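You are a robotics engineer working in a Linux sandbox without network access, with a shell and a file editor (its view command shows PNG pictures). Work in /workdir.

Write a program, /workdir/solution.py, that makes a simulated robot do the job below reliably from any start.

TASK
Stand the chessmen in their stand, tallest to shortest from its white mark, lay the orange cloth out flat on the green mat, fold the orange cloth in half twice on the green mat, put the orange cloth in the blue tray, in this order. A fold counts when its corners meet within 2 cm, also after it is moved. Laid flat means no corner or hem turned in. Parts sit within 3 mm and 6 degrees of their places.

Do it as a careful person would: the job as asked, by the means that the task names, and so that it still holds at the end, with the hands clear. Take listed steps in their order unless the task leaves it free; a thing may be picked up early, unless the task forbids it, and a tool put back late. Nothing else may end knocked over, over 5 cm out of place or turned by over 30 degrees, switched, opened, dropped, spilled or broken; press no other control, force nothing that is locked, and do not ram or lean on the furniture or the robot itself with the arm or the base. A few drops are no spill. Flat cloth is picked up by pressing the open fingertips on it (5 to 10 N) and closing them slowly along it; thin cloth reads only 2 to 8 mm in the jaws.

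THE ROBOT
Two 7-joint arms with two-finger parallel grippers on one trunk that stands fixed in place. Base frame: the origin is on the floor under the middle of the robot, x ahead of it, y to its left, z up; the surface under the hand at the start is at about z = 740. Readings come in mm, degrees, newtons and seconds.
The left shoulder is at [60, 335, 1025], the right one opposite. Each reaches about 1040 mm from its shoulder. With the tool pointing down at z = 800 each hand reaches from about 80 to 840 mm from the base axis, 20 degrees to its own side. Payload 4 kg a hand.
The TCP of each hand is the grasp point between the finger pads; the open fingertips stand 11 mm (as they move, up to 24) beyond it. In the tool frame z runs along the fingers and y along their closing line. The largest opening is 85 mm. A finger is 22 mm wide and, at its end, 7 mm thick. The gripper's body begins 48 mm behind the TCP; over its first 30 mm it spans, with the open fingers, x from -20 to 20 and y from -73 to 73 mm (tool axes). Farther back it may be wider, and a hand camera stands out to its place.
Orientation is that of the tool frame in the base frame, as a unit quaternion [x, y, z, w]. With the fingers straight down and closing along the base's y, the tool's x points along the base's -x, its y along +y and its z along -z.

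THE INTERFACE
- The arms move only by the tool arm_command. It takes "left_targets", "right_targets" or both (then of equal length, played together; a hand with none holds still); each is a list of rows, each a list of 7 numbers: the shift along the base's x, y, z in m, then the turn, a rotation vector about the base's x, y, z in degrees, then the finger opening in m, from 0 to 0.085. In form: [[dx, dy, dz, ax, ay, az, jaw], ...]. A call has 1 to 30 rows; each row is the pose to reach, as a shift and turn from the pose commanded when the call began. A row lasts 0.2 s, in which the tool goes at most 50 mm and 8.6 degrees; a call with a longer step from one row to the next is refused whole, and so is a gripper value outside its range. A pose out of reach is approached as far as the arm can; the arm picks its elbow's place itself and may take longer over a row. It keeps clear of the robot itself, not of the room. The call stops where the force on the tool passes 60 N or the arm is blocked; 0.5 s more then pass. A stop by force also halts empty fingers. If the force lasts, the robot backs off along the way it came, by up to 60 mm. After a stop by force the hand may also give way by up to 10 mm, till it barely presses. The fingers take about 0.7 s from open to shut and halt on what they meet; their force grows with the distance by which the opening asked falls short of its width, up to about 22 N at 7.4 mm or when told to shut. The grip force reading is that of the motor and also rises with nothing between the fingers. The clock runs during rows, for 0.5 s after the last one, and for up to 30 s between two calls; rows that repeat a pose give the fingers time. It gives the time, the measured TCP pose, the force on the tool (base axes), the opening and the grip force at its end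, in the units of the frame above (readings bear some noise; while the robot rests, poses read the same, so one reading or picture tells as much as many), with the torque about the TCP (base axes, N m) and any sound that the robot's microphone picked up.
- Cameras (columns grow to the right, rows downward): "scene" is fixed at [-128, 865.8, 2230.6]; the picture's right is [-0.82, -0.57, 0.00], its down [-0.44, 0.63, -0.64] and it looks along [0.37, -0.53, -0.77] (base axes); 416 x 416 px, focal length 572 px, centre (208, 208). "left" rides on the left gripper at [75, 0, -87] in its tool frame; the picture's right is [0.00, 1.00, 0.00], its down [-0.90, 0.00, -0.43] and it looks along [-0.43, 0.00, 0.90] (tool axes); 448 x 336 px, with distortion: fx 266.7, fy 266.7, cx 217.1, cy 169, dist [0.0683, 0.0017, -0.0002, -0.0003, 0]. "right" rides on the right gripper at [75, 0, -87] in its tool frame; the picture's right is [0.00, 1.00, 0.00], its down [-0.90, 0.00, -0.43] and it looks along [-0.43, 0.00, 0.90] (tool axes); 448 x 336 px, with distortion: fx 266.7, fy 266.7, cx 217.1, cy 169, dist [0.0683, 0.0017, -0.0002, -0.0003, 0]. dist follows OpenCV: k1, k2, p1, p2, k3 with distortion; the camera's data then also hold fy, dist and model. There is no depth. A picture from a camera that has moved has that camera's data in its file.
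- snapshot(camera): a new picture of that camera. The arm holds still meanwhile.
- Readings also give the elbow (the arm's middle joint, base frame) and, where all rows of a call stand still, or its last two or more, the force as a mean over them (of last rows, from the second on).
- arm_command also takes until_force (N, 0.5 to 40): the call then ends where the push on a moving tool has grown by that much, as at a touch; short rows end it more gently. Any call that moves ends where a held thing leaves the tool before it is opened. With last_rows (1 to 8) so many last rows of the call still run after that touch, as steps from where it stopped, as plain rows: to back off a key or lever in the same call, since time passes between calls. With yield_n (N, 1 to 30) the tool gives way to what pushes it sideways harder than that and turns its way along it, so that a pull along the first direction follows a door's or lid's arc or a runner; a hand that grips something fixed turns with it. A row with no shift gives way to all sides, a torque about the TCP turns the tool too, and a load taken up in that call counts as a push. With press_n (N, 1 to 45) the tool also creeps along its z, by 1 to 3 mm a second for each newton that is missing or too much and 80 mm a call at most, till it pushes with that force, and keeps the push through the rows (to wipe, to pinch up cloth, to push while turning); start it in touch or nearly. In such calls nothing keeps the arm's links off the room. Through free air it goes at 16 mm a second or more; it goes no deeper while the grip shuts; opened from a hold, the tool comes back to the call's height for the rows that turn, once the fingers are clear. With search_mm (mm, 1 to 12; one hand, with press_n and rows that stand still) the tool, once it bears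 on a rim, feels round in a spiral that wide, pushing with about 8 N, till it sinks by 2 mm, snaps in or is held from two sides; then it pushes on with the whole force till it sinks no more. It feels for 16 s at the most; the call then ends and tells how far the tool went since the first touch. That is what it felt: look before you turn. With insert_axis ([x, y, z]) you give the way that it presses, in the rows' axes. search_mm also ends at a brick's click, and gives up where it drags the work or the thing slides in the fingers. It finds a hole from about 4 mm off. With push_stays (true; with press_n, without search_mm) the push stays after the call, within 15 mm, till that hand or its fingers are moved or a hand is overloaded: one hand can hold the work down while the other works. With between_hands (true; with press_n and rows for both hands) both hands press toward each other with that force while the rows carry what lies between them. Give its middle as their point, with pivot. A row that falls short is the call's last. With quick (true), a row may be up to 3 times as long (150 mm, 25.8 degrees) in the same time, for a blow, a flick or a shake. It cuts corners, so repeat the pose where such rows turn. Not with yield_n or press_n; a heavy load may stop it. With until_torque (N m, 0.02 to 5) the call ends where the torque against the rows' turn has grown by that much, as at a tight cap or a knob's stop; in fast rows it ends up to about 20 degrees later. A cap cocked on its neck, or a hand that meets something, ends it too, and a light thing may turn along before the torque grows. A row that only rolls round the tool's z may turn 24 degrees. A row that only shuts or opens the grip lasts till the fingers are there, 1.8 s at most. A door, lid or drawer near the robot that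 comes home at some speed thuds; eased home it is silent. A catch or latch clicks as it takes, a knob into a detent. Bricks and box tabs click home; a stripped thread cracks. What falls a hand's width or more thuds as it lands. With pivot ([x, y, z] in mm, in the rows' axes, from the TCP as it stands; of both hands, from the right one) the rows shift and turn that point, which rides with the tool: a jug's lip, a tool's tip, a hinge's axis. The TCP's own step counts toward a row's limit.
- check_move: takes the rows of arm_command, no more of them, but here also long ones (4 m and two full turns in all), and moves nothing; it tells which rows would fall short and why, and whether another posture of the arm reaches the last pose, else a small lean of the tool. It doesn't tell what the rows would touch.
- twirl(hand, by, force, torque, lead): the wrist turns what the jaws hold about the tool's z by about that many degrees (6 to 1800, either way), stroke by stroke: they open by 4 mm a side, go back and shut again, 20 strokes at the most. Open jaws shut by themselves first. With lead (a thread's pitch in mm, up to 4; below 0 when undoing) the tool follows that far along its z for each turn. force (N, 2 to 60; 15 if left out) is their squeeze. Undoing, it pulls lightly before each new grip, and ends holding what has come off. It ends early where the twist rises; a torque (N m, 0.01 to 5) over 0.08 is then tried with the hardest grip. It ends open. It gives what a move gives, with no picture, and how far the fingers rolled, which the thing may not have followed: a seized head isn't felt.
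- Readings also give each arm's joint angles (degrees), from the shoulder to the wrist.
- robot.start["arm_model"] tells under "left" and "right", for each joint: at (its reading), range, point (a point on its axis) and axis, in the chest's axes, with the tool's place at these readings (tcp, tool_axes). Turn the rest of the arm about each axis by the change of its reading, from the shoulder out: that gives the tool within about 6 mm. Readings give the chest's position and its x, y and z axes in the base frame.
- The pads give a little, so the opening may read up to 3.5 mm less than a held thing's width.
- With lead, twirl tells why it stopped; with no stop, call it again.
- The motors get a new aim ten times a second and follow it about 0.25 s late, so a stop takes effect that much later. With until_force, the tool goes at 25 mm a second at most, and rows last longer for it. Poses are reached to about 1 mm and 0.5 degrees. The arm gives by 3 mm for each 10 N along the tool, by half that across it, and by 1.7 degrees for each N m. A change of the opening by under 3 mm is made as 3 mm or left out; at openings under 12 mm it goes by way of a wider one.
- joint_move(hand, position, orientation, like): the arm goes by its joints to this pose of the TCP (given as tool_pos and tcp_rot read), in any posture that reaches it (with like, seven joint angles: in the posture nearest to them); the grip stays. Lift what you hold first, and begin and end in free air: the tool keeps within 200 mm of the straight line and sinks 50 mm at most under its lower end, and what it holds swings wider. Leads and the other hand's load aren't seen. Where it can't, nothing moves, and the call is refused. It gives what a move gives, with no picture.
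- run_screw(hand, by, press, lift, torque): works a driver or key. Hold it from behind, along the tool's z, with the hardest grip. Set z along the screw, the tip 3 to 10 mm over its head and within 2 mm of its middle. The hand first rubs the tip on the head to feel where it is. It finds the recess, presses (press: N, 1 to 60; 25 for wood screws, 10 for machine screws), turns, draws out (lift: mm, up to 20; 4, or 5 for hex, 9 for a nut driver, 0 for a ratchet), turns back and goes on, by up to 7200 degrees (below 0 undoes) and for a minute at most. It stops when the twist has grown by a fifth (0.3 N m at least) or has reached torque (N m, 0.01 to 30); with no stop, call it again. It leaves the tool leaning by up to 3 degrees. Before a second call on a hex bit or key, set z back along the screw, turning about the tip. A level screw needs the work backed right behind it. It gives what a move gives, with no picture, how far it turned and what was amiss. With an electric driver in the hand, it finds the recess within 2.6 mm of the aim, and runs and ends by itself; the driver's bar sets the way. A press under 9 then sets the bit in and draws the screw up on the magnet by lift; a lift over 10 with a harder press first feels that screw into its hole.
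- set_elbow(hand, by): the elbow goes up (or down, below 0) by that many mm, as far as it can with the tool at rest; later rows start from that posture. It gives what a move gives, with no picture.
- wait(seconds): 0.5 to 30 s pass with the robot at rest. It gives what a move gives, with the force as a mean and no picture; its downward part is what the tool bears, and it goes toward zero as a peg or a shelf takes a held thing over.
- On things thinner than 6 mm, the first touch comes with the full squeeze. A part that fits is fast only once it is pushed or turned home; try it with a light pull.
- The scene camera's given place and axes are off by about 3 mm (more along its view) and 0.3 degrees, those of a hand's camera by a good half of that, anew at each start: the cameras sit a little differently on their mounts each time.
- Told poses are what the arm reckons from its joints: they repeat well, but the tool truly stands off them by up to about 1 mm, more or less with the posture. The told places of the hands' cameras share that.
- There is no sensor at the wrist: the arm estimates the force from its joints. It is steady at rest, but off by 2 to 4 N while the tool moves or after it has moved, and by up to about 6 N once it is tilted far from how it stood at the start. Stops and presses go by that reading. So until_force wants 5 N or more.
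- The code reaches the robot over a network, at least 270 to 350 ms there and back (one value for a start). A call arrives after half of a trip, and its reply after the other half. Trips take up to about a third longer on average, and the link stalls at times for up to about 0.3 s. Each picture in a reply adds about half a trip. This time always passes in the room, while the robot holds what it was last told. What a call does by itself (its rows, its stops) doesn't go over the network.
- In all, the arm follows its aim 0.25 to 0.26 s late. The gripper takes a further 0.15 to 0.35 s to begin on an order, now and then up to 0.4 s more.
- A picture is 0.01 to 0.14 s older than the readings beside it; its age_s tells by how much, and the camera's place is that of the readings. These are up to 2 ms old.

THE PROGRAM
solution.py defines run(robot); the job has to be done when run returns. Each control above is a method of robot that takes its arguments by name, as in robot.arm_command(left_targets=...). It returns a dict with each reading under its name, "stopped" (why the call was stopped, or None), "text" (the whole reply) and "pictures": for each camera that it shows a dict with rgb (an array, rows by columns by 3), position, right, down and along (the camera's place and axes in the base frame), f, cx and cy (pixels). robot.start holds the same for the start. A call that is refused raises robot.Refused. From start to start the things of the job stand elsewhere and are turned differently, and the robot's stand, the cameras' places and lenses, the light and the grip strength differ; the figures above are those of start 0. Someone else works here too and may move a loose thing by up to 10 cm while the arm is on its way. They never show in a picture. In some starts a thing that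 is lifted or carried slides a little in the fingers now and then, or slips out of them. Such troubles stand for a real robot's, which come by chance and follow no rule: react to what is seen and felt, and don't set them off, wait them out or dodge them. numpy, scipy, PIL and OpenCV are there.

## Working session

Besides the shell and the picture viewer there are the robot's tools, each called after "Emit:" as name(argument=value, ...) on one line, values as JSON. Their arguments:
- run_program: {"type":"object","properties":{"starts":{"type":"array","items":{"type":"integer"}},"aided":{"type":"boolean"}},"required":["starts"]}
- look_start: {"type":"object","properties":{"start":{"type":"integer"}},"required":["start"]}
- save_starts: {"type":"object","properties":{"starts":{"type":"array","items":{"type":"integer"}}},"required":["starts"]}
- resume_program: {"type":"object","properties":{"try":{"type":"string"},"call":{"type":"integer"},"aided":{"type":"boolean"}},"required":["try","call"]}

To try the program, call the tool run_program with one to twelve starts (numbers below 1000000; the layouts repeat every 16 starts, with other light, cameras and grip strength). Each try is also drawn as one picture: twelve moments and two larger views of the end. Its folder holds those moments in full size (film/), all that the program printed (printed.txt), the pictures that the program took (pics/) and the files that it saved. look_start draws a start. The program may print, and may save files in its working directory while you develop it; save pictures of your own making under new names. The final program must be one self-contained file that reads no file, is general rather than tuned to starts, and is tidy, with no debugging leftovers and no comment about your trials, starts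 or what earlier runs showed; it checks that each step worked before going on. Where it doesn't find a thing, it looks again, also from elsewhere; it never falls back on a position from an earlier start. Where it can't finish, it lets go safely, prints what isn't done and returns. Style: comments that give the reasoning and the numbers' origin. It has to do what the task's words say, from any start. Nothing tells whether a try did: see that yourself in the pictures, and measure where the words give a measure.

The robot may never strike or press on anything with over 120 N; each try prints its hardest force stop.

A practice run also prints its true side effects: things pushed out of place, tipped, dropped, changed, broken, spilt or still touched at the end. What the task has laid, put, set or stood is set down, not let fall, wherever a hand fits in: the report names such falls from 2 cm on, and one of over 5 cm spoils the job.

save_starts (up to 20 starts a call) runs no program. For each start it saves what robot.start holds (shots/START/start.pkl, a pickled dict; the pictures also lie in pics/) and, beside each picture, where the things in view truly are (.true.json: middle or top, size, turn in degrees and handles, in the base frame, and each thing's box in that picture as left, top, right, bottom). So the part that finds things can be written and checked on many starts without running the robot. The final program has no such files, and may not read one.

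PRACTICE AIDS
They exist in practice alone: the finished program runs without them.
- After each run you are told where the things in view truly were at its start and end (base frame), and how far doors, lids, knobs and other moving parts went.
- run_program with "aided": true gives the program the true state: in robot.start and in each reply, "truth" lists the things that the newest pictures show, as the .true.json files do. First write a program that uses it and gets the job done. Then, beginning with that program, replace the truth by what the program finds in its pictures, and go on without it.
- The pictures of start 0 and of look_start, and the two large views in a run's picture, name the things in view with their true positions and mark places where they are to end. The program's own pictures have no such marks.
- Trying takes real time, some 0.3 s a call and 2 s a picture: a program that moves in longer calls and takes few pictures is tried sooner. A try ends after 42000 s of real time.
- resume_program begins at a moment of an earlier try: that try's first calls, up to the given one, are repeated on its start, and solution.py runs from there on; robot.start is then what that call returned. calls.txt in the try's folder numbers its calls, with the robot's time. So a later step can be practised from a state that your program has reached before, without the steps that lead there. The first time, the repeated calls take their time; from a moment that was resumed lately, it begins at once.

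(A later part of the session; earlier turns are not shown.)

```bash
cd /workdir && cat dev/parts/60_cloth_sight.py dev/parts/40_station.py dev/parts/dbg2.py dev/parts/run.py dev/parts/r5.py dev/parts/r6.py
```

```text
# ---- Seeing the cloth

CLOTH_SIDE = 295.0
HEM = 6.0                                   # from an edge to the middle of the dark stripe along it
SURE = 0.6                                  # a corner's least score: creases that cross reach about half


class Corner:
    """A corner's tip, the ways of its two hems, how surely it is a corner, and whether nothing lies under it."""

    def __init__(self, tip, hems, score, free):
        self.tip, self.hems, self.score, self.free = tip, hems, score, free
        self.inward = unit(hems[0] + hems[1])

    def inside(self, depth):
        return self.tip + self.inward * depth


def frame_corner(frame, signs, tip):
    """The corner of a rectangle in that frame, toward those ends of its axes (each 1 or -1)."""
    return Corner(tip, [-signs[0] * toward(frame.turn), -signs[1] * across(toward(frame.turn))], 1.0, True)


class ClothMap:
    """The cloth and its hem stripe from above, in cells of 1 mm, each from the picture that sees it best."""

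    def __init__(self, pictures, low, high, z=MAT_TOP + 2.0):
        self.grid = Grid(low, high, 1.0)
        points = self.grid.at(z)
        layers = [picture.sample(points, picture.rgb, picture.free) for picture in pictures]
        merits = np.array([(free > 0.99) / np.linalg.norm(points - picture.position, axis=-1)
                           for picture, (_, free) in zip(pictures, layers)])
        self.seen = merits.max(axis=0) > 0
        rgb = np.take_along_axis(np.array([rgb for rgb, _ in layers]), merits.argmax(axis=0)[None, ..., None], 0)[0]
        rgb = cv2.GaussianBlur(rgb * self.seen[..., None], (0, 0), 0.9)
        self.rgb = rgb
        self.cloth = ndimage.binary_opening((orange(rgb) > 0.5) & self.seen, iterations=2)
        self.cloth &= largest(ndimage.binary_dilation(self.cloth, iterations=6))
        self.stripe = self.find_stripe(rgb)
        # The way the stripe runs, as a complex number of twice its angle, so that forward and back agree.
        slope = ndimage.gaussian_filter(self.stripe, 1.0, (1, 0)) + 1j * ndimage.gaussian_filter(self.stripe, 1.0, (0, 1))
        self.course = -ndimage.gaussian_filter(slope ** 2, 1.8) / (ndimage.gaussian_filter(abs(slope) ** 2, 1.8) + 1e-4)

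    def find_stripe(self, rgb):
        """The stripe is a thin dip in green, of which cloth, mat and table have about as much. So is a crease, but
        that lies in a broad red glow, and is hardly redder than its sides. How much redder the stripe looks goes
        with the camera's sharpness."""
        disc = cv2.getStructuringElement(cv2.MORPH_ELLIPSE, (9, 9))
        red, green_part = np.log(rgb[..., 0] + 10.0), np.log(rgb[..., 1] + 10.0)
        dip = cv2.morphologyEx(green_part, cv2.MORPH_BLACKHAT, disc)
        hue = cv2.morphologyEx(green_part - red, cv2.MORPH_CLOSE, disc)
        glow, redder = np.median(hue[self.cloth]) - hue if self.cloth.any() else hue, hue - (green_part - red)
        lines = ramp(dip, 0.06, 0.2) * (1.0 - ramp(glow, 0.05, 0.14)) * ndimage.binary_erosion(self.cloth)
        usual = np.percentile(redder[lines > 0.8], 70) if (lines > 0.8).any() else 0.0
        return lines * ramp(redder / max(usual, 0.09), 0.25, 0.55)

    def read(self, image, xy):
        """That map's values at those places; 0 off the map."""
        cells = np.round(np.moveaxis(np.asarray(xy) - self.grid.low, -1, 0))
        return ndimage.map_coordinates(np.float32(image), cells.reshape(2, -1), order=0).reshape(cells.shape[1:])

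    @property
    def points(self):
        return self.grid.xy[self.cloth]

    @property
    def openness(self):
        return self.cloth.sum() / CLOTH_SIDE ** 2

    @property
    def cut_off(self):
        return (self.cloth & ~ndimage.binary_erosion(self.seen, iterations=4)).any()

    def along_stripe(self, xy, ways):
        """How much the stripe shows at those places, or 1 mm beside them, and runs those ways."""
        doubled = (ways[..., 0] + 1j * ways[..., 1]) ** 2
        agreement = self.read(self.course.real, xy) * doubled.real + self.read(self.course.imag, xy) * doubled.imag
        return self.read(cv2.dilate(np.float32(self.stripe), np.ones((3, 3))), xy) * ramp(agreement, 0.3, 0.7)

    def corners(self):
        """Places from which the stripe runs on in two ways about square to each other, and in no other."""
        places = self.grid.xy[ndimage.binary_dilation(self.stripe > 0.4)]
        if not len(places):
            return []
        ways = np.array([toward(angle) for angle in range(0, 360, 10)])[:, None]
        rays = self.along_stripe(places[:, None, None] + ways * np.arange(5.0, 26.0, 2.0)[:, None], ways)
        arms = np.minimum(rays[..., :5].mean(axis=-1), rays[..., 5:].mean(axis=-1))
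        behind = np.roll(rays[..., 1:5].mean(axis=-1), 18, axis=1)
        scores = np.array([(np.minimum(arms, np.roll(arms, -steps, 1)) - np.maximum(behind, np.roll(behind, -steps, 1)))
                           * (1.0 - 0.03 * (steps - 8.5) ** 2) for steps in range(6, 12)]).transpose(1, 0, 2)
        best, found = scores.max(axis=(1, 2)), []
        while best.max() > 0.3:
            # The scores have a flat top: take its middle.
            near = np.linalg.norm(places - places[np.argmax(best)], axis=1) < 10.0
            index, steps, first = np.nonzero(scores[near] > 0.93 * best.max())
            vertex = places[near][index].mean(axis=0)
            hems = [unit(ways[turn % 36, 0].sum(axis=0)) for turn in (first, first + steps + 6)]
            outer = [not self.read(self.cloth, vertex + np.outer((6, 12, 18), hem) + side * across(hem) * 12.0).any()
                     for hem, side in zip(hems, (-1, 1))]
            # A hem that is folded over bends like a corner, but has its flap on one outer side.
            tip = vertex - unit(hems[0] + hems[1]) * HEM * math.sqrt(2)
            found.append(Corner(tip, hems, best.max() * (0.75, 0.5, 1.0)[sum(outer)], all(outer)))
            best[near] = 0.0
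        return sorted(found, key=lambda corner: -corner.score)

    def outermost(self, inward):
        """The tip that sticks out most against that way; the map rounds it off by 2 mm."""
        depths = self.points @ inward
        return self.points[depths < depths.min() + 1.5].mean(axis=0) - inward * 2.0

    def top_corner(self, corner, within):
        """The top one's tip, of the corners that lie on each other about there, or None.
        The stripes of lower layers can only show outside the top one's, so its stripes meet farthest in."""
        places = self.grid.xy[ndimage.binary_dilation(self.stripe > 0.4)]
        places = places[np.linalg.norm(places - corner.inside(15.0), axis=1) < within]
        ways = np.array([[[toward(heading(hem) + turn)] for turn in range(-30, 31, 6)] for hem in corner.hems])
        rays = self.along_stripe(places[:, None, None, None] + ways * np.arange(5.0, 30.0, 2.0)[:, None], ways)
        arms = np.minimum(rays[..., :6].mean(axis=-1), rays[..., 6:].mean(axis=-1)).max(axis=-1)
        met = places[arms.min(axis=-1) > SURE]
        if not len(met):
            return None
        vertex = met[np.linalg.norm(met - met[np.argmax(met @ corner.inward)], axis=1) < 7.0].mean(axis=0)
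        return vertex - corner.inward * HEM * math.sqrt(2)


class Outline:
    """The cloth's rim, a point to each mm with the cloth on its left, and where it is a hem rather than a fold."""
    HOLD = 48.0                             # from a corner to where a hem is held: a pinch nearer to it curls it up

    def __init__(self, cloth):
        self.cloth = cloth
        rims, _ = cv2.findContours(np.uint8(cloth.cloth), cv2.RETR_EXTERNAL, cv2.CHAIN_APPROX_NONE)
        rim = ndimage.gaussian_filter1d(cloth.grid.place(max(rims, key=len)[:, 0, ::-1]), 2.0, axis=0, mode="wrap")
        run = np.cumsum(np.linalg.norm(rim - np.roll(rim, 1, axis=0), axis=1))
        self.points = np.column_stack([np.interp(np.arange(run[-1]), run, part, period=run[-1]) for part in rim.T])
        ways = ndimage.gaussian_filter1d(self.points, 5.0, axis=0, order=1, mode="wrap")
        self.ways = ways / (np.linalg.norm(ways, axis=1, keepdims=True) + 1e-9)
        self.inward = self.ways[:, ::-1] * (-1.0, 1.0)
        self.is_square = cloth.openness > 0.88
        self.corners = self.square() if self.is_square else [corner for corner in cloth.corners()
                                                             if corner.free and corner.score > SURE]
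        self.tips = np.reshape([corner.tip for corner in self.corners], (-1, 2))
        self.to_corner = np.linalg.norm(self.points[:, None] - self.tips, axis=-1).min(axis=1, initial=np.inf)
        inside = self.points[:, None] + self.inward[:, None] * np.arange(2.0, 2 * HEM)[:, None]
        striped = cloth.along_stripe(inside, self.ways[:, None]).max(axis=1) > 0.3
        self.hem = ndimage.median_filter(striped | (self.to_corner < 16.0), 15, mode="wrap")

    def square(self):
        """Where the hems of a nearly flat cloth would meet: far left, near left, near right and far right.
        A curled corner bends its hems over 50 mm, so each is fitted from there to its middle."""
        middle, _, angle = cv2.minAreaRect(np.float32(self.points))
        frame, corners = Frame(middle, wrap(angle, 90.0)), []
        for signs in ((1, 1), (-1, 1), (-1, -1), (1, -1)):
            points = frame.within(self.points) * signs
            (a, b), (c, d) = [np.polyfit(*hem[(hem > 0).all(axis=1) & (hem[:, 0] < CLOTH_SIDE / 2 - 50.0)].T, 1)
                              for hem in (points, points[:, ::-1])]
            corners.append(frame_corner(frame, signs, frame.out(np.linalg.solve([[-a, 1], [1, -c]], [b, d]) * signs)))
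        return corners

    @property
    def sides(self):
        return np.linalg.norm(np.roll(self.tips, -1, axis=0) - self.tips, axis=1)

    @property
    def missing(self):
        """How far each corner falls short of its tip."""
        return np.array([((self.points - corner.tip) @ corner.inward).min() for corner in self.corners])

    def foothold(self, xy, margin):
        """The place nearest to xy that lies on the cloth, that far from its rim, or as far as it gets."""
        depth = ndimage.distance_transform_edt(self.cloth.cloth)
        inner = self.cloth.grid.xy[depth >= min(margin, depth.max())]
        return inner[np.argmin(np.linalg.norm(inner - xy, axis=1))]

    def stretches(self, shortest):
        """(first point, last point, merit) for two hands to hold one hem by, the best one of each hem."""
        straight = (np.roll(self.ways, 5, axis=0) * np.roll(self.ways, -5, axis=0)).sum(axis=1) > 0.8
        holds = np.flatnonzero(ndimage.minimum_filter1d(self.hem & straight, 27, mode="wrap"))[::2]
        if not len(holds):
            return []
        # A stripe where the inner finger will stand is that of a second layer, which would be pinched along.
        under_finger = [self.points[holds] + self.inward[holds] * depth + self.ways[holds] * beside
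                        for depth in range(16, 48, 2) for beside in (-6, 0, 6)]
        worth = (50.0 * (self.to_corner[holds] < self.HOLD + 4.0) - 2.0 * np.maximum(self.HOLD - self.to_corner[holds], 0.0)
                 - 40.0 * ramp(self.cloth.read(self.cloth.stripe, under_finger).sum(axis=0), 1.5, 4.0))
        chords = self.points[holds][None] - self.points[holds][:, None]
        spans, runs = np.linalg.norm(chords, axis=-1) + 1e-6, (holds[None] - holds[:, None]) % len(self.hem)
        along = np.minimum((chords * self.ways[holds][None]).sum(axis=-1),
                           (chords * self.ways[holds][:, None]).sum(axis=-1)) / spans
        gaps = np.cumsum(np.tile(~self.hem, 2))
        merits = spans + worth[None] + worth[:, None] - 0.8 * (gaps[holds[:, None] + runs] - gaps[holds[:, None]])
        merits[(spans < shortest) | (spans > CLOTH_SIDE - 25.0) | (runs > 1.15 * spans) | (along < 0.8)] = -np.inf
        found = []
        while merits.max() > 0:
            first, last = np.unravel_index(np.argmax(merits), merits.shape)
            found.append((holds[first], holds[last], merits[first, last]))
            merits[chords @ unit(chords[first, last]) > 0.7 * spans] = -np.inf
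        return found


class Folded:
    """A folded cloth from above. Its frame is that of the rectangle round it, the first axis nearest to turn."""

    def __init__(self, cloth, turn):
        middle, _, angle = cv2.minAreaRect(np.float32(cloth.points))
        self.cloth, self.frame = cloth, Frame(middle, turn + wrap(angle - turn, 90.0))
        self.size = np.ptp(self.frame.within(cloth.points), axis=0)

    def corner(self, x, y):
        """The outline's corner that way (each 1 or -1)."""
        return frame_corner(self.frame, (x, y), self.cloth.outermost(unit(self.frame.middle - self.frame.out((x, y)))))

    def edge(self, xy, inward, reach):
        """Where a line through xy enters the outline, for pads that reach so far to its sides. The map trims 2 mm."""
        depth, aside = Frame(xy, heading(inward)).within(self.cloth.points).T
        return xy + inward * (np.percentile(depth[abs(aside) < reach], 0.5) - 2.0)

    def gap(self, x, y):
        """How far the top layer's corner that way lies from the corners that stick out under it."""
        corner = self.corner(x, y)
        top = self.cloth.top_corner(corner, 40.0)
        tips = [self.cloth.outermost(toward(heading(corner.inward) + turn)) for turn in (-20.0, 0.0, 20.0)]
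        return math.inf if top is None else max(norm(top - tip) for tip in tips)

    def lies_on(self, colour):
        """Whether that colour shows all round it."""
        away = ndimage.distance_transform_edt(~self.cloth.cloth)
        LOG("lies on", (colour(self.cloth.rgb[(away > 4.0) & (away < 7.0)]) > 0.3).mean())
        return (colour(self.cloth.rgb[(away > 4.0) & (away < 7.0)]) > 0.3).mean() > 0.85

    def is_plain(self, size):
        """Whether it is a full rectangle of about that size (the creases bulge by 6 mm), with no hem lying across it."""
        cloth, depth = self.cloth, ndimage.distance_transform_edt(self.cloth.cloth)
        course = cloth.course * np.exp(-2j * math.radians(self.frame.turn))
        astray = (cloth.stripe > 0.5) & ((depth > 40.0) | (depth > 14.0) & (abs(course.imag) > 0.85 * abs(course.real)))
        LOG("plain", self.size, cloth.cloth.sum() / self.size.prod(), astray.sum())
        return abs(self.size - 3.0 - size).max() < 10.0 and cloth.cloth.sum() > 0.91 * self.size.prod() and astray.sum() < 90


# ---- The robot at its table

class LookAgain(Exception):
    """Things aren't as they were last seen."""


class Station(Arms):
    """The arms with their cameras, and what stays put around them: the mat and the leaflet."""
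    POSTURE = [-30.0, 28.0, -55.0, 95.0, 25.0, 72.0, 115.0]        # elbow outward and up; both arms read alike
    VIEWS = {"left": ((370, 300, 15), (580, 300, 15), (520, 150, 90), (520, 380, 90)),         # x, y, yaw
             "right": ((620, -300, -10), (560, -40, 0), (370, -60, 0), (370, -280, -10))}

    def __init__(self, robot):
        super().__init__(robot)
        self.gains, self.mat, self.leaflet = {}, None, None

    def shoot(self, hand):
        reply = self.robot.snapshot(camera=hand)
        self.read["truth"] = reply.get("truth", [])  # DEBUG
        return reply["pictures"][hand]

    def look(self, hand):
        return Picture(self.shoot(hand), self.width(hand), self.gains[hand])

    def survey(self, hand, turn=0, views=None):
        """Wide views from over the hand's side of the table; each further turn takes them from other places."""
        shift = toward(100.0 * turn) * min(turn, 2) * 25.0
        shots = []
        for x, y, yaw in views or self.VIEWS[hand]:
            xy = np.array([x, y]) + shift
            pose = Pose((*xy, 1060.0), np.clip(yaw, *yaw_range(hand, xy)), jaw=self.jaw[hand])
            self.move(hand, in_reach(hand, pose))
            shots.append(self.shoot(hand))
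        if hand not in self.gains:
            self.gains[hand] = white_balance(shots)
        return [Picture(shot, self.width(hand), self.gains[hand]) for shot in shots]

    def get_bearings(self):
        self.go_home(*HANDS)
        for turn in range(3):
            pictures = self.survey("right", turn)
            self.go_home("right")
            pictures += self.survey("left", turn)
            self.mat, self.leaflet = find_flat(pictures, green, MAT_TOP, MAT_SIZE), find_leaflet(pictures)
            LOG("mat", self.mat and (self.mat.middle, self.mat.turn), "leaflet", self.leaflet and (self.leaflet.middle, self.leaflet.turn))
            if self.mat is not None:
                return
        raise GiveUp("the green mat isn't in view")

    def past_mat(self, xy):
        """How far beyond the mat's edge that is; below 0 on the mat."""
        return np.abs(self.mat.within(xy)).max(axis=-1) - MAT_SIZE / 2

    def ground(self, xy):
        return np.where(self.past_mat(xy) < 0, MAT_TOP, TABLE)

    def on_leaflet(self, xy):
        """Whether a place lies behind the leaflet's foot, where its printed chessmen would seem to be."""
        if self.leaflet is None:
            return False
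        ahead, along = self.leaflet.within(xy)
        return ahead > -6.0 and abs(along) < LEAFLET_WIDTH / 2 + ahead

    def home(self, hand):
        return Pose((380.0, 420.0 * SIDE[hand], 1040.0), 50.0 * SIDE[hand], jaw=self.jaw[hand])

    def go_home(self, *hands):
        """Up and out of the way, in the posture that the yaw ranges count on."""
        for hand in hands:
            now, home = self.pose(hand), self.home(hand)
            if norm(now.p - home.p) < 5.0 and abs(now.yaw - home.yaw) < 5.0:
                continue
            if now.p[2] < 950:
                self.move(hand, in_reach(hand, now.but(p=(*now.p[:2], 960.0))))
            try:
                self.note(self.robot.joint_move(hand=hand, position=list(home.p), like=self.POSTURE,
                                                orientation=list(Rotation.from_matrix(home.axes).as_quat())))
            except self.robot.Refused as error:
                LOG("joint_move refused", error)
                self.move(hand, home)

import re,pickle
np.set_printoptions(precision=1,suppress=True,linewidth=250)
LOGF=open('log.txt','w')
def fmt(v):
    if isinstance(v,(float,np.floating)): return '%.2f'%v
    if isinstance(v,(list,tuple)): return '['+' '.join(fmt(x) for x in v)+']'
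    return re.sub(r'\s+',' ',str(v)).replace('[ ','[')
def LOG(*a): print(*[fmt(x) for x in a],file=LOGF,flush=True)
def NOTES(r):
    for l in r['text'].split('\n'):
        if not l.startswith(('left_','right_','chest','clock','taken')) and 'joints allow' not in l and 'as much as was asked' not in l: LOG('    >',l[:200])
def TRUE(a,tag,name,*v):
    r=a.read; h='left'
    t=[(np.array(x['centre']),x['tilt'] if 'brass' in x['name'] else x['yaw']) for x in r.get('truth',[]) if ('brass' in x['name'] and name in x['name']) or 'stand' in x['name']]
    LOG(tag,name,'t%.0f'%r['clock'],np.array(r[h+'_tool_pos']),'w%s'%r[h+'_width'],*v,'|',t)
    NOTES(r)
def TCLOTH(a):
    t=[x for x in a.read.get('truth',[]) if 'cloth' in x['name']]
    return t[0] if t else None
def STATE(w,tag,*hands):
    r=w.at.read; c=TCLOTH(w.at)
    LOG('  ',tag,'t%.0f'%r['clock'],*[x for h in hands for x in (h[0],np.array(r[h+'_tool_pos']).round().astype(int),'y%.0f l%.0f'%(w.at.pose(h).yaw,norm(w.at.pose(h).lean)),'F',np.array(r[h+'_wrist_force']),'w%s'%r[h+'_width'])])
    NOTES(r)
NMAP=[0]
def MAP(w,m,tag,pictures=None):
    c=TCLOTH(w.at); cs=m.corners(); NMAP[0]+=1
    a=np.ascontiguousarray(m.rgb.copy())
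    px=lambda p:tuple(int(round(v)) for v in (np.array(p[:2])-m.grid.low)[::-1])
    for k in cs:
        if k.score>0.3:
            for h in k.hems: cv2.line(a,px(k.tip),px(k.tip+h*22),(0,255,0) if k.free else (0,255,255),1)
            cv2.putText(a,'%.2f'%k.score,px(k.tip+[-4,4]),0,0.45,(255,255,255),1)
    T=np.array(c['own_corners']) if c else None
    for t in (T if c else []): cv2.circle(a,px(t),4,(255,0,255),1)
    cv2.putText(a,'%d %s t%.0f o%.2f'%(NMAP[0],tag,w.at.read['clock'],m.openness),(3,a.shape[0]-6),0,0.5,(255,255,0),1)
    cv2.imwrite('map_%03d_%s.jpg'%(NMAP[0],tag),np.clip(a,0,255).astype(np.uint8)[...,::-1],[1,90])
    if pictures: pickle.dump(dict(pics=[dict(p.__dict__,rgb=np.float16(p.rgb),soft=None,brass=None,free=np.uint8(p.free)) for p in pictures],low=m.grid.low,shape=m.cloth.shape,truth=c,mat=w.at.mat.middle),open('map_%03d_%s.pkl'%(NMAP[0],tag),'wb'))
    LOG('MAP',NMAP[0],tag,'t%.0f'%w.at.read['clock'],'open',m.openness,[(k.tip.round().astype(int),k.score,'F' if k.free else '', ('e%.0f'%np.linalg.norm(T[:,:2]-k.tip,axis=1).min()) if c else '') for k in cs[:5]],'|',c and (T.round().astype(int),c['top_z'],c['lies_open']))
def TC(a,ref=None):
    c=TCLOTH(a)
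    if not c: return None
    T=np.array(c['own_corners']); D=np.linalg.norm(T[:,None,:2]-T[None,:,:2],axis=-1)
    return (T.round().astype(int),"top",c["top_z"],"max",D.max(),"pairs",np.sort(D,1)[:,1].max())+(((T-T[np.argmin(T[:,2])]).round().astype(int),) if D.max()<60 else ())
def setup(robot):
    at=Station(robot); at.gains={h:np.array([1.15,1.2,1.25]) for h in HANDS}
    at.shoot('scene'); T=at.read['truth']
    get=lambda n,k:[t for t in T if n in t['name'] and k in t]
    mat=get('green mat','top')[0]['top'][:2]
    at.mat=Frame(mat,0.0); at.leaflet=Frame((mat[0]+178,mat[1]+300),0.0)
    pts=[leaflet_points(at.leaflet)]
    for t in get('stand','centre'):
        pts.append(Frame(t['centre'][:2],t['yaw']).out(np.moveaxis(np.mgrid[-130:131:10,-26:27:13,760:761],0,-1).reshape(-1,3)))
    for t in get('brass','centre'):
        pts.append(np.array([[t['centre'][0]+a,t['centre'][1]+b,z] for a in(-10,10) for b in(-10,10) for z in np.arange(760,2*t['centre'][2]-752,10)]))
    w=ClothWork(at,np.concatenate([p for p in pts if len(p)]))
    tr=get('tray','centre'); w.tray=Frame(tr[0]['centre'][:2],wrap(tr[0]['yaw'],90.0)) if tr else Frame((mat[0]-60,mat[1]-340),0.0)
    LOG('setup',mat,w.tray.middle,w.tray.turn,len(w.fixed))
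    at.go_home('left')
    at.move('right',in_reach('right',Pose((mat[0]-80,mat[1]-120,1040),0,jaw=at.jaw['right'])))
    at.gains={h:white_balance([at.shoot('right')]) for h in HANDS}
    return at,w
def TT(w,tag,hand=None):
    at=w.at; hand=hand or min(HANDS,key=lambda h:at.pose(h).p[2])
    at.shoot(hand); c=TCLOTH(at)
    if c is None: at.shoot('scene')
    LOG(tag,'c%d'%CALLS(at),at.width('left'),at.width('right'),TC(at))
def CALLS(at): return round(at.read['clock'])
LIMIT=1700
_scan=ClothWork.scan
def _s(self,*a):
    if self.at.read['clock']>LIMIT: raise GiveUp('time')
    return _scan(self,*a)
ClothWork.scan=_s
LIMIT=1100
_scan=ClothWork.scan
def _s(self,*a):
    if self.at.read['clock']>LIMIT: raise GiveUp('time')
    return _scan(self,*a)
ClothWork.scan=_s
def run(robot):
    at,w=setup(robot)
    try: do_cloth(w,set()); print('DONE')
    except GiveUp as e: print(e)
    at.go_home(*HANDS)
def run(robot):
    at,w=setup(robot); f=Folding(w); T=np.array(TCLOTH(at)['centre'][:2])
    packet=f.look_at(Frame(T,0.0)); TT(w,'PACKET','right')
    try: f.pack(packet); print('DONE')
    except LookAgain as why: print(why); LOG('FAILED',why)
Folding.GAP=30.0
```

```bash
cd /workdir && cat dev/parts/20_camera.py dev/parts/25_room.py
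```

```text
# ---- Pictures

class Picture:
    """A hand camera's picture, white balanced, with the geometry that links its pixels to the base frame."""

    def __init__(self, shot, jaw, gains=(1.0, 1.0, 1.0)):
        self.position = np.array(shot["position"], float)
        self.axes = np.array([shot["right"], shot["down"], shot["along"]], float).T
        self.focus = np.array([shot["f"], shot.get("fy", shot["f"])], float)
        self.centre = np.array([shot["cx"], shot["cy"]], float)
        self.dist = np.array(shot.get("dist", np.zeros(5)), float)
        self.rgb = np.asarray(shot["rgb"], np.float32) * np.float32(gains)
        self.free = self.past_fingers(jaw)
        self.soft = cv2.GaussianBlur(self.rgb, (0, 0), 0.7)        # takes the grain out of colour ratios
        self.brass = brass(self.soft)
        r, g, b = np.moveaxis(self.soft / np.float32(gains), -1, 0)
        if min(gains) > 0.65:
            # Only brass mirrors the lamp so brightly.
            self.brass = np.maximum(self.brass, ramp(np.minimum(r, g), 228, 245))
        else:
            # With the table brighter than 200, the cloth's red is cut off at 255. It would be twice the green around.
            cut = ramp(r, 238, 250) * ramp(1.0 - b / (g + 1.0), 0.38, 0.48)
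            red = 2.0 * ndimage.grey_closing(cut * self.soft[..., 1], 7)
            self.rgb[..., 0], self.soft[..., 0] = np.maximum(self.rgb[..., 0], red), np.maximum(self.soft[..., 0], red)

    def past_fingers(self, jaw):
        """1 where the gripper doesn't hide the view. The outline is the finger's, its links' and the body's."""
        free = np.ones(self.rgb.shape[:2], np.uint8)
        tip, half = tip_length(jaw), jaw / 2
        for side in (-1, 1):
            finger = [(13, half - 2, tip + 3), (13, half + 11, tip + 3), (13, half - 2, tip - 40),
                      (15, half + 24, tip - 36)]
            links = [(15, half - 2, tip - 34), (21, half + 28, tip - 28), (21, 12, -55), (21, 75, -46), (21, 75, -55)]
            for part in (finger, links):
                points = np.array([(sign * x, side * y, z) for x, y, z in part for sign in (-1, 1)])
                outline = self.project((points - CAMERA_AT) @ CAMERA_AXES)
                cv2.fillConvexPoly(free, cv2.convexHull(np.round(outline).astype(np.int32)), 0)
        free[[0, -1], :], free[:, [0, -1]] = 0, 0
        return free.astype(np.float32)

    def project(self, local):
        depth = np.maximum(local[..., 2], 1e-3)
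        x, y = np.clip(local[..., 0] / depth, -2.0, 2.0), np.clip(local[..., 1] / depth, -2.0, 2.0)
        k1, k2, p1, p2, k3 = self.dist
        r2 = np.minimum(x * x + y * y, 1.5)         # the lens model holds only as far as the picture goes
        radial = 1.0 + r2 * (k1 + r2 * (k2 + r2 * k3))
        bent = np.stack([x * radial + 2 * p1 * x * y + p2 * (r2 + 2 * x * x),
                         y * radial + 2 * p2 * x * y + p1 * (r2 + 2 * y * y)], axis=-1)
        return np.where(local[..., 2:] > 1.0, bent * self.focus + self.centre, -1e4)

    def pixels(self, points):
        """Columns and rows of points (..., 3); far off the picture for those behind the camera."""
        return self.project((np.asarray(points, float) - self.position) @ self.axes)

    def rays(self, pixels):
        lens = np.array([[self.focus[0], 0, self.centre[0]], [0, self.focus[1], self.centre[1]], [0, 0, 1]])
        flat = cv2.undistortPoints(np.asarray(pixels, float).reshape(-1, 1, 2), lens, self.dist).reshape(-1, 2)
        return (np.column_stack([flat, np.ones(len(flat))]) @ self.axes.T).reshape(np.shape(pixels)[:-1] + (3,))

    def sample(self, points, *images):
        """Images of this picture's size, read at points (rows, columns, 3); 0 off the picture."""
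        at = self.pixels(points).astype(np.float32)
        return [cv2.remap(np.asarray(image, np.float32), at, None, cv2.INTER_LINEAR) for image in images]


def white_balance(shots):
    """Gains that turn the bare table, the commonest near-grey in wide views, to a grey of 130."""
    colours = np.concatenate([cv2.blur(np.asarray(shot["rgb"], np.float32), (5, 5))[:190:3, ::3].reshape(-1, 3)
                              for shot in shots]) + 1.0
    # The gripper and the floor are dark, and no colour cast is as green as the mat.
    colours = colours[(colours.min(axis=1) > 45) & (colours[:, 1] < 1.14 * colours[:, [0, 2]].max(axis=1))]
    tint = np.log(colours[:, [0, 2]] / colours[:, [1]])
    counts, reds, blues = np.histogram2d(*tint.T, bins=40, range=[[-0.4, 0.4]] * 2)
    red, blue = np.unravel_index(np.argmax(ndimage.gaussian_filter(counts, 1.0)), counts.shape)
    grey = np.abs(tint - [reds[red] + 0.01, blues[blue] + 0.01]).max(axis=1) < 0.05
    return 130.0 / np.median(colours[grey], axis=0)


def ramp(value, low, high):
    return np.clip((value - low) / (high - low), 0.0, 1.0)


# How much a white balanced colour is that of a thing, from 0 to 1. Each ramp lies midway between the thing's
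# own ratio and its neighbours'; the 12 added below keeps the grain of dark places out.

def brass(rgb):
    r, g, b = np.moveaxis(rgb, -1, 0)
    return ramp((np.minimum(r, g) - b) / (np.maximum(r, g) + 12), 0.13, 0.33)


def walnut(rgb):
    r, g, b = np.moveaxis(rgb, -1, 0)
    return ramp((r - g) / (r + 12), 0.04, 0.14) * (1 - ramp(r, 125, 160)) * (1 - ramp((g - b) / (r + 12), 0.22, 0.32))


def green(rgb):
    r, g, b = np.moveaxis(rgb, -1, 0)
    return ramp((g - np.maximum(r, b)) / (g + 12), 0.08, 0.2) * (1 - ramp(r, 90, 110))


def blue(rgb):
    r, g, b = np.moveaxis(rgb, -1, 0)
    return ramp((b - np.maximum(r, g)) / (b + 12), 0.12, 0.26)


def orange(rgb):
    r, g, b = np.moveaxis(rgb, -1, 0)
    return ramp((r - g) / (r + 12), 0.27, 0.4) * ramp((r - b) / (r + 12), 0.45, 0.6)


class Grid:
    """A map of the table seen from above; its rows go along x and its columns along y."""

    def __init__(self, low, high, step):
        self.low, self.step = np.array(low, float), float(step)
        self.xy = np.moveaxis(np.mgrid[low[0]:high[0]:step, low[1]:high[1]:step], 0, -1).astype(float)

    def at(self, z):
        return np.concatenate([self.xy, np.full(self.xy.shape[:2] + (1,), float(z))], axis=-1)

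    def place(self, cells):
        return self.low + np.asarray(cells, float) * self.step

    def mean(self, pictures, colour, z):
        """That colour's share at the height z, over the pictures that see each place."""
        total, seen = 0.0, 1e-3
        for picture in pictures:
            share, free = picture.sample(self.at(z), colour(picture.soft), picture.free)
            total, seen = total + share * free, seen + free
        return np.float32(total / seen)


def climb(score, start, steps, halvings=3):
    """The values near start with the best score, and that score: steps along each, halved when none helps."""
    best, steps = np.array(start, float), np.array(steps, float)
    top = score(best)
    for _ in range(halvings + 1):
        for _ in range(12):
            tried = [best + sign * step for step in np.diag(steps) for sign in (-1, 1)]
            scores = [score(values) for values in tried]
            if max(scores) <= top:
                break
            best, top = tried[int(np.argmax(scores))], max(scores)
        steps /= 2
    return best, top


class Frame:
    """A middle and a turn on the table."""

    def __init__(self, middle, turn):
        self.middle, self.turn = np.array(middle, float), float(turn)

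    def out(self, local):
        """From the frame's axes to the base frame; a height stays as it is."""
        local, u = np.asarray(local, float), toward(self.turn)
        xy = self.middle + local[..., :1] * u + local[..., 1:2] * across(u)
        return np.concatenate([xy, local[..., 2:]], axis=-1)

    def within(self, xy):
        u = toward(self.turn)
        return (np.asarray(xy, float)[..., :2] - self.middle) @ np.array([u, across(u)]).T


def find_rectangle(share, grid, size, turns):
    """Where a map best shows a rectangle of that size with nothing alike around it, and how well (up to 1)."""
    half = math.ceil((norm(size) / 2 + 30) / grid.step)
    offsets = np.moveaxis(np.mgrid[-half:half + 1, -half:half + 1], 0, -1) * grid.step
    best = (None, -1.0)
    for turn in turns:
        beyond = (np.abs(Frame((0, 0), turn).within(offsets)) - np.array(size) / 2).max(axis=-1)
        inner, outer = 1 - ramp(beyond, -4, 1), ramp(beyond, -1, 4) * (beyond < 16)
        match = cv2.filter2D(share, -1, np.float32(inner / inner.sum() - outer / outer.sum()),
                             borderType=cv2.BORDER_CONSTANT)
        cell = np.unravel_index(np.argmax(match), match.shape)
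        if match[cell] > best[1]:
            best = (Frame(grid.place(cell), turn), float(match[cell]))
    return best


# ---- What else is on the table

MAT_SIZE, MAT_TOP = 356.0, TABLE + 4.0
LEAFLET_WIDTH, LEAFLET_HEIGHT, LEAFLET_SLOPE = 420.0, 265.0, 70.0


def paper(rgb):
    r, g, b = np.moveaxis(rgb, -1, 0)
    return ramp((r - b) / (r + 12), 0.025, 0.055) * ramp(b, 100, 120)       # cream: warmer than the table


def find_flat(pictures, colour, z, size):
    """The frame of a square thing of that colour and size, its first axis within 45 degrees of x; or None."""
    grid = Grid(*WORK_AREA, 6.0)
    rough, match = find_rectangle(grid.mean(pictures, colour, z), grid, (size, size), np.arange(-45.0, 45.0, 3.0))
    if match < 0.45:
        return None
    ways = np.repeat([toward(angle) for angle in (0, 90, 180, 270)], 20, axis=0)
    edges = ways * size / 2 + ways[:, ::-1] * np.tile(np.linspace(-0.42, 0.42, 20), 4)[:, None] * size
    sides = np.array([np.column_stack([edges + ways * gap, np.full(len(edges), z)]) for gap in (-3.0, 3.0)])
    shares = [colour(picture.soft) for picture in pictures]

    def contrast(values):
        read = [p.sample(Frame(values[:2], values[2]).out(sides), share, p.free) for p, share in zip(pictures, shares)]
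        return sum(((share[0] - share[1]) * free.min(axis=0)).sum() for share, free in read)

    found, _ = climb(contrast, (*rough.middle, rough.turn), (4.0, 4.0, 1.6))
    return Frame(found[:2], found[2])


def largest(mask):
    labels, count = ndimage.label(mask)
    return labels == 1 + np.argmax(np.bincount(labels.ravel(), minlength=2)[1:])


def find_leaflet(pictures):
    """The middle of the leaflet's foot, with the first axis pointing away from the robot; or None.
    The foot is a line as long as the leaflet is wide, with paper behind it and none in front."""
    grid = Grid(*WORK_AREA, 4.0)
    sheet, best = grid.mean(pictures, paper, TABLE), (None, 0.15)
    offsets = np.moveaxis(np.mgrid[-56:57, -56:57], 0, -1) * grid.step
    for turn in range(-30, 31, 2):
        ahead, along = np.moveaxis(Frame((0, 0), turn).within(offsets), -1, 0)
        behind, before = [(np.abs(ahead - middle) <= half) & (np.abs(along) < LEAFLET_WIDTH / 2)
                          for middle, half in ((10, 5), (-22, 25))]
        match = cv2.filter2D(sheet, -1, np.float32(behind / behind.sum() - before / before.sum()),
                             borderType=cv2.BORDER_CONSTANT)
        cell = np.unravel_index(np.argmax(match), match.shape)
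        if match[cell] > best[1]:
            best = (Frame(grid.place(cell), turn), match[cell])
    return best[0]


def leaflet_points(leaflet):
    if leaflet is None:
        return np.zeros((0, 3))
    rise, along = np.meshgrid(np.arange(0.0, LEAFLET_HEIGHT + 1, 13.0), np.linspace(-0.52, 0.52, 30) * LEAFLET_WIDTH)
    return leaflet.out(np.stack([rise / math.tan(math.radians(LEAFLET_SLOPE)), along, TABLE + rise], -1).reshape(-1, 3))


def clearance(pose, points):
    """The least gap between the hand and those points; below 0 where it would meet them."""
    if not len(points):
        return math.inf
    x, y, z = ((points - pose.p) @ pose.axes).T
    back, half = tip_length(pose.jaw) - z, pose.jaw / 2
    # Half widths of the fingers, their links, the gripper's body and the wrist, going back from the fingertips.
    steps = (0.0, 25.0, 45.0, 60.0, 100.0, 130.0)
    gripper = np.array([np.abs(x) - np.interp(back, steps, (11, 11, 20, 20, 38, 50)),
                        np.abs(y) - np.interp(back, steps, (half + 8, half + 14, half + 32, half + 45, 73, 50)), -back])
    camera = np.array([np.abs(x - 60.0) - 40.0, np.abs(y) - 35.0, np.abs(z + 100.0) - 30.0])
    return min(float((np.linalg.norm(np.maximum(box, 0.0), axis=0) + np.minimum(box.max(axis=0), 0.0)).min())
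               for box in (gripper, camera))
```

```bash
cd /workdir && cat dev/parts/30_chess_sight.py
```

```text
# ---- The chessmen and their stand (mm, measured on the set)

STAND_SIZE, STAND_TOP = (260.0, 52.0), TABLE + 20.0
HOLES, HOLE_RADIUS, HOLE_DEPTH = (np.arange(6) - 2.5) * 42.0, 10.3, 8.0
MARK_AT = (121.0, 18.0)                     # the white mark lies in a corner of the top
SOLE_RADIUS = 9.2
FOOT = [(0, 8.9), (9.3, 9.6), (12.5, 7.9), (13, 8.1), (19.5, 5.9)]
PROFILES = {                                # (height, radius) from the sole up, as the outline shows in a picture
    "king": FOOT + [(44.5, 3.8), (48.5, 8.4), (49.5, 5.4), (65, 8.5), (68, 2.6), (71, 1.6), (76, 2.7), (80, 1.0)],
    "queen": FOOT + [(43, 3.7), (44.8, 8.3), (47, 5.6), (62, 9.2), (62.5, 1.6), (65.5, 3.1), (69, 0.6)],
    "bishop": FOOT + [(35, 4.6), (36, 8.4), (41, 5.0), (43, 6.9), (50, 5.6), (57.8, 1.6), (60, 0.6)],
    "rook": FOOT + [(33.8, 5.7), (38.8, 9.1), (50, 8.4)],
    "pawn": FOOT + [(24, 3.6), (26, 8.4), (29.5, 2.6), (32, 5.5), (35, 6.3), (38, 5.3), (42, 1.1)],
}
GRIP_AT = {"king": 42, "queen": 38, "bishop": 28, "rook": 28, "pawn": 22}      # fingertips just under the collar
COLLAR = {"king": 50, "queen": 46, "bishop": 37, "rook": 42, "pawn": 27}       # a wide place near the weight's middle
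LYING_AXIS = 9.0                            # how high the axis of a lying chessman is
ROW = ("king", "queen", "bishop", "rook", "pawn", "pawn")       # tallest to shortest
UP = np.array([0.0, 0.0, 1.0])
RING = np.array([toward(angle) for angle in range(0, 360, 20)])


def height(kind):
    return PROFILES[kind][-1][0]


def stand_match(stand, pictures):
    """How sharply the pictures show the stand's outline and the rims of its holes, if it lies so."""
    total, count = 0.0, 0.0
    rims = (np.column_stack([HOLES, 0 * HOLES])[:, None] + RING * HOLE_RADIUS).reshape(-1, 2)
    rims, rim_ways = np.column_stack([rims, np.full(len(rims), STAND_TOP)]), np.tile(RING, (len(HOLES), 1))
    for picture in pictures:
        camera, edges, edge_ways = stand.within(picture.position), [], []
        for way, half, half_along in [((s, 0), STAND_SIZE[0] / 2, STAND_SIZE[1] / 2) for s in (-1, 1)] + \
                                     [((0, s), STAND_SIZE[1] / 2, STAND_SIZE[0] / 2) for s in (-1, 1)]:
            # A side that faces the camera shows its wall, so the outline is that wall's foot.
            z = TABLE if camera @ way > half else STAND_TOP
            for t in np.arange(4 - half_along, half_along - 3, 4.0):
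                edges.append((*(np.array(way) * half + across(way) * t), z))
                edge_ways.append(way)
        # Wood is redder than the holes' felt even in a sheen, and has less blue than the table.
        for points, ways, weights in ((rims, rim_ways, (1.0, 0.0, -0.55)),
                                      (np.array(edges), np.array(edge_ways), (0.0, 0.3, 0.7))):
            step = np.column_stack([ways, np.zeros(len(ways))]) * 1.2
            rgb, free = picture.sample(stand.out(np.array([points - step, points + step])), picture.soft, picture.free)
            level = np.log(np.maximum(rgb @ weights, 0.0) + 10.0)
            seen = free.min(axis=0) * (1 - brass(rgb).max(axis=0))
            total, count = total + (np.clip(level[1] - level[0], -0.2, 0.6) * seen).sum(), count + seen.sum()
    return total / (count + 20.0)


def fit_stand(stand, pictures):
    """The stand's frame near a guess, and how sharply it shows."""
    found, match = climb(lambda v: stand_match(Frame(v[:2], v[2]), pictures),
                         (*stand.middle, stand.turn), (1.6, 1.6, 0.8))
    return Frame(found[:2], found[2]), match


def find_stand(pictures, before=None):
    """The stand's frame with its first axis running away from the white mark, or None.
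    Where the king hides the mark, the stand as it was seen before tells which end that is."""
    grid = Grid(*WORK_AREA, 3.0)
    rough, match = find_rectangle(grid.mean(pictures, walnut, STAND_TOP), grid, STAND_SIZE,
                                  np.arange(0.0, 180.0, 3.0))
    if match < 0.4:
        return None
    # Chessmen in it blur the rough place along its length.
    guesses = [Frame(rough.out((along, 0.0)), rough.turn) for along in (-14.0, -7.0, 0.0, 7.0, 14.0)] + [before or rough]
    stand, match = max((fit_stand(guess, pictures) for guess in guesses), key=lambda fit: fit[1])
    corners = np.array([[(end * MARK_AT[0] + t, side * MARK_AT[1], STAND_TOP) for t in (-3, 0, 3)]
                        for end in (-1, 1) for side in (-1, 1)])
    light, seen = 0.0, 1e-3
    for picture in pictures:
        rgb, free = picture.sample(stand.out(corners), picture.soft, picture.free)
        light, seen = light + (rgb[..., 2] * free).sum(axis=1), seen + free.sum(axis=1)
    ends = (light / seen).reshape(2, 2).max(axis=1)
    LOG("   stand", match, ends)
    if match > 0.1 and ends.max() > max(100.0, 1.4 * ends.min()):
        return Frame(stand.middle, stand.turn + 180.0 * np.argmax(ends))
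    if match > 0.1 and before is not None:
        return Frame(stand.middle, before.turn + wrap(stand.turn - before.turn, 180.0))
    return None


def fit_ring(picture, level, seen, middle, radius, span):
    """The middle of the level circle whose arc toward the camera has the most level inside and the least outside,
    and that contrast."""
    first = heading(picture.position - middle) - span / 2
    ways = np.array([(*toward(first + angle), 0.0) for angle in np.linspace(0.0, span, 22)])

    def contrast(xy):
        ring = np.array([*xy, middle[2]]) + ways * radius
        values, free = picture.sample(np.array([ring - ways, ring + ways]), level, seen)
        return ((values[0] - values[1]) * free.min(axis=0)).sum() / (free.min(axis=0).sum() + 2.0)

    return climb(contrast, middle[:2], (1.6, 1.6), halvings=4)


def offset_to_hole(picture, sole, hole):
    """How far a carried chessman's sole has to go to be over a hole just below it; None if either isn't there.
    Both lie on nearly one ray, so the error of the camera's mounting drops out of the difference."""
    r, g, b = np.moveaxis(picture.rgb, -1, 0)
    past_brass = picture.free * (cv2.dilate(picture.brass, np.ones((5, 5), np.uint8)) < 0.5)
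    rim, rim_contrast = fit_ring(picture, 0.55 * b - r, past_brass, (*hole[:2], STAND_TOP), HOLE_RADIUS, 220.0)
    foot, foot_contrast = max((fit_ring(picture, np.minimum(g - b, 30.0), np.ones_like(r), sole + shift, SOLE_RADIUS, 160.0)
                               for shift in np.outer((-3, 0, 3), unit((picture.position - sole) * (1, 1, 0)))),
                              key=lambda fit: fit[1])
    LOG("    rings", rim - hole[:2], foot - sole[:2], rim_contrast, foot_contrast)
    return rim - foot if min(rim_contrast, foot_contrast) > 7.0 else None


class Man:
    """A chessman: its kind, the middle of its sole and the way from there to its top."""

    def __init__(self, kind, sole, axis=UP):
        self.kind, self.sole, self.axis = kind, np.array(sole, float), unit(axis)

    @classmethod
    def around(cls, kind, middle, axis):
        return cls(kind, middle - unit(axis) * height(kind) / 2, axis)

    def at(self, along):
        return self.sole + self.axis * along

    @property
    def middle(self):
        return self.at(height(self.kind) / 2)

    @property
    def tilt(self):
        return math.degrees(math.acos(np.clip(self.axis[2], -1.0, 1.0)))

    @property
    def lies(self):
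        return self.tilt > 45.0

    @property
    def rings(self):
        """A ring of points at each height of its profile."""
        first = unit(np.cross(self.axis, (1.0, 0.3, 0.4)))
        along, radius = np.array(PROFILES[self.kind]).T[:, :, None, None]
        return self.sole + along * self.axis + radius * (RING @ [first, np.cross(self.axis, first)])

    def covers(self, picture, corner, zoom, size):
        """Its outline, filled, in a zoomed part of a picture."""
        mask = np.zeros(size, np.uint8)
        rings = np.round(((picture.pixels(self.rings) - corner + 0.5) * zoom - 0.5) * 16).astype(np.int32)
        for lower, upper in zip(rings, rings[1:]):
            cv2.fillConvexPoly(mask, cv2.convexHull(np.concatenate([lower, upper])), 1, shift=4)
        return mask


class Evidence:
    """What one picture says about brass around a chessman: 1 for it, -1 against, 0 where the view is blocked."""
    ZOOM = 3

    def __init__(self, picture, man, others=()):
        self.picture = picture
        king = Man.around("king", man.middle, man.axis) if man.lies else Man("king", man.sole, man.axis)
        rings = picture.pixels(king.rings).reshape(-1, 2)
        size = np.array(picture.free.shape[::-1])
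        self.low = np.clip(rings.min(axis=0) - 25, 0, size - 2).astype(int)
        high = np.clip(rings.max(axis=0) + 25, self.low + 2, size).astype(int)
        window = np.s_[self.low[1]:high[1], self.low[0]:high[0]]
        self.votes = cv2.resize((2 * picture.brass[window] - 1) * picture.free[window], None,
                                fx=self.ZOOM, fy=self.ZOOM)
        for other in others:
            self.votes[cv2.dilate(self.shape(other), np.ones((9, 9), np.uint8)) > 0] = 0

    def shape(self, man):
        return man.covers(self.picture, self.low, self.ZOOM, self.votes.shape)

    def count(self, man):
        """The sum of the votes within its outline, and their number, in pixels."""
        votes = self.votes[self.shape(man) > 0]
        return np.array([votes.sum(), np.count_nonzero(votes)]) / self.ZOOM ** 2

    def fit(self, man, about=None):
        """The chessman shifted, and turned about that axis, to where the picture shows it; its votes and their number."""
        def moved(values):
            axis = man.axis if about is None else Rotation.from_rotvec(about * values[2], degrees=True).apply(man.axis)
            return Man.around(man.kind, man.middle + (*values[:2], 0.0), axis)

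        steps = (2.0, 2.0) if about is None else (2.0, 2.0, 5.0)
        found = moved(climb(lambda values: self.count(moved(values))[0], np.zeros(len(steps)), steps)[0])
        return found, *self.count(found)


def fit_man(man, evidence):
    """The chessman where the pictures show it, the votes for it, and their share (up to 1).
    Each picture gets its own small shift, so that the camera's mounting doesn't count against a kind."""
    men, votes, counts = zip(*[e.fit(man, UP if man.lies else None) for e in evidence])
    found = Man.around(man.kind, np.average([m.middle for m in men], 0, np.maximum(votes, 1.0)),
                       np.average([m.axis for m in men], 0, np.maximum(votes, 1.0)))
    return found, sum(votes), sum(votes) / (sum(counts) + 30.0)


def fit_lying(kinds, guess, evidence):
    """The best fit of those kinds, lying either way round along the guess."""
    return max((fit_man(Man.around(kind, guess.middle, guess.axis * way), evidence) for kind in kinds for way in (1, -1)),
               key=lambda fit: fit[1])


def fit_kinds(sole, evidence):
    """Each kind's fit at that place. One that has caught on a hole's rim leans by about 15 degrees."""
    def most(fit):
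        return max(fit.values(), key=lambda found: found[1])

    fit = {kind: fit_man(Man(kind, sole), evidence) for kind in PROFILES}
    if sole[2] > MAT_TOP and most(fit)[2] > 0.4:
        leaning = max(({kind: fit_man(Man(kind, sole, (*toward(way) * 0.27, 1.0)), evidence) for kind in PROFILES}
                       for way in range(0, 360, 45)), key=lambda fit: most(fit)[1])
        LOG("   lean", most(leaning)[1] / most(fit)[1])
        if most(leaning)[1] > 1.03 * most(fit)[1]:
            fit = leaning
    return fit, most(fit)


def best_views(man, pictures, others, count=4):
    evidence = [Evidence(picture, man, others) for picture in pictures]
    return sorted(evidence, key=lambda e: -e.count(man)[1])[:count]


def find_standing(pictures):
    """Places on the table where every view shows an upright of brass on a ground that isn't; the clearest first."""
    grid = Grid(*WORK_AREA, 2.0)
    ring = np.float32(np.abs(np.hypot(*np.mgrid[-11:12, -11:12]) - 9.5) < 1.5)
    worst, total, views = np.ones(grid.xy.shape[:2]), 0.0, 0.0
    for picture in pictures:
        levels = np.array([picture.sample(grid.at(TABLE + z), picture.brass, picture.free) for z in (2, 8, 16, 26, 36)])
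        seen = levels[:, 1].min(axis=0) > 0.9
        upright = cv2.blur(levels[:, 0].mean(axis=0), (5, 5)) - cv2.filter2D(levels[0, 0], -1, ring / ring.sum())
        worst, total, views = np.where(seen, np.minimum(worst, upright), worst), total + upright * seen, views + seen
    score = np.where(views >= 2, (worst + total / np.maximum(views, 1)) / 2, 0.0)
    cells = np.argwhere((score > 0.4) & (score == ndimage.maximum_filter(score, 13)))
    return [grid.place(cell) for cell in sorted(cells, key=lambda cell: -score[tuple(cell)])]


def find_lying(pictures, standing, ground):
    """Rough guesses for the long patches of brass that the standing chessmen don't account for.
    Only what lies at the height asked falls on one place in all views."""
    grid = Grid(*WORK_AREA, 2.0)
    points = np.dstack([grid.xy, ground(grid.xy) + LYING_AXIS])
    total, views = 0.0, 0.0
    for picture in pictures:
        hidden = sum(man.covers(picture, 0.0, 1, picture.free.shape) for man in standing) + 0 * picture.free
        share, free = picture.sample(points, picture.brass, picture.free * (cv2.dilate(hidden, np.ones((5, 5))) == 0))
        total, views = total + share * (free > 0.9), views + (free > 0.9)
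    labels, count = ndimage.label(ndimage.binary_closing((views >= 2) & (total > 0.62 * views)))
    guesses = []
    for label in range(1, count + 1):
        xy = grid.xy[labels == label]
        if 180 < len(xy) * grid.step ** 2 < 2600:                   # from half a pawn to two kings
            axis = np.linalg.eigh(np.cov(xy.T))[1][:, 1]
            along = (xy - xy.mean(axis=0)) @ axis
            middle = xy.mean(axis=0) + axis * (along.min() + along.max()) / 2
            guesses.append(Man.around("bishop", np.append(middle, ground(middle) + LYING_AXIS), np.append(axis, 0.0)))
    return guesses


def name_standing(soles, pictures, holes):
    """The standing chessmen in the row's order, each at the place whose outlines suit it best, or None."""
    fits = []
    for sole in soles:
        # A guess on top of another one can't hide it.
        others = [Man("queen", other) for other in soles if norm(other - sole) > 17.0]
        fit, (man, _, share) = fit_kinds(sole, best_views(Man("king", sole), pictures, others))
        LOG("   guess", sole, man.kind, man.sole, "share", share, "tilt", man.tilt, np.array([f[1] for f in fit.values()]) - max(f[1] for f in fit.values()))
        new = all(norm((man.sole - known[man.kind][0].sole)[:2]) > 15.0 for known in fits)
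        if new and share > 0.72 and norm(man.sole - sole) < 12.0:
            fits.append(fit)
    # Standing in a hole counts a little for that hole's kind: it tells the two pawns apart, and makes up for the
    # king's thin cross. The queen's own outline outweighs it four times.
    votes = np.array([[fit[kind][1] - 2.0 * min(norm(fit[kind][0].sole - hole), 30.0) for fit in fits]
                      for kind, hole in zip(ROW, holes)]).reshape(len(ROW), -1)
    row = [None] * len(ROW)
    for slot, index in zip(*optimize.linear_sum_assignment(-votes)):
        row[slot] = fits[index][ROW[slot]][0]
    return row
```

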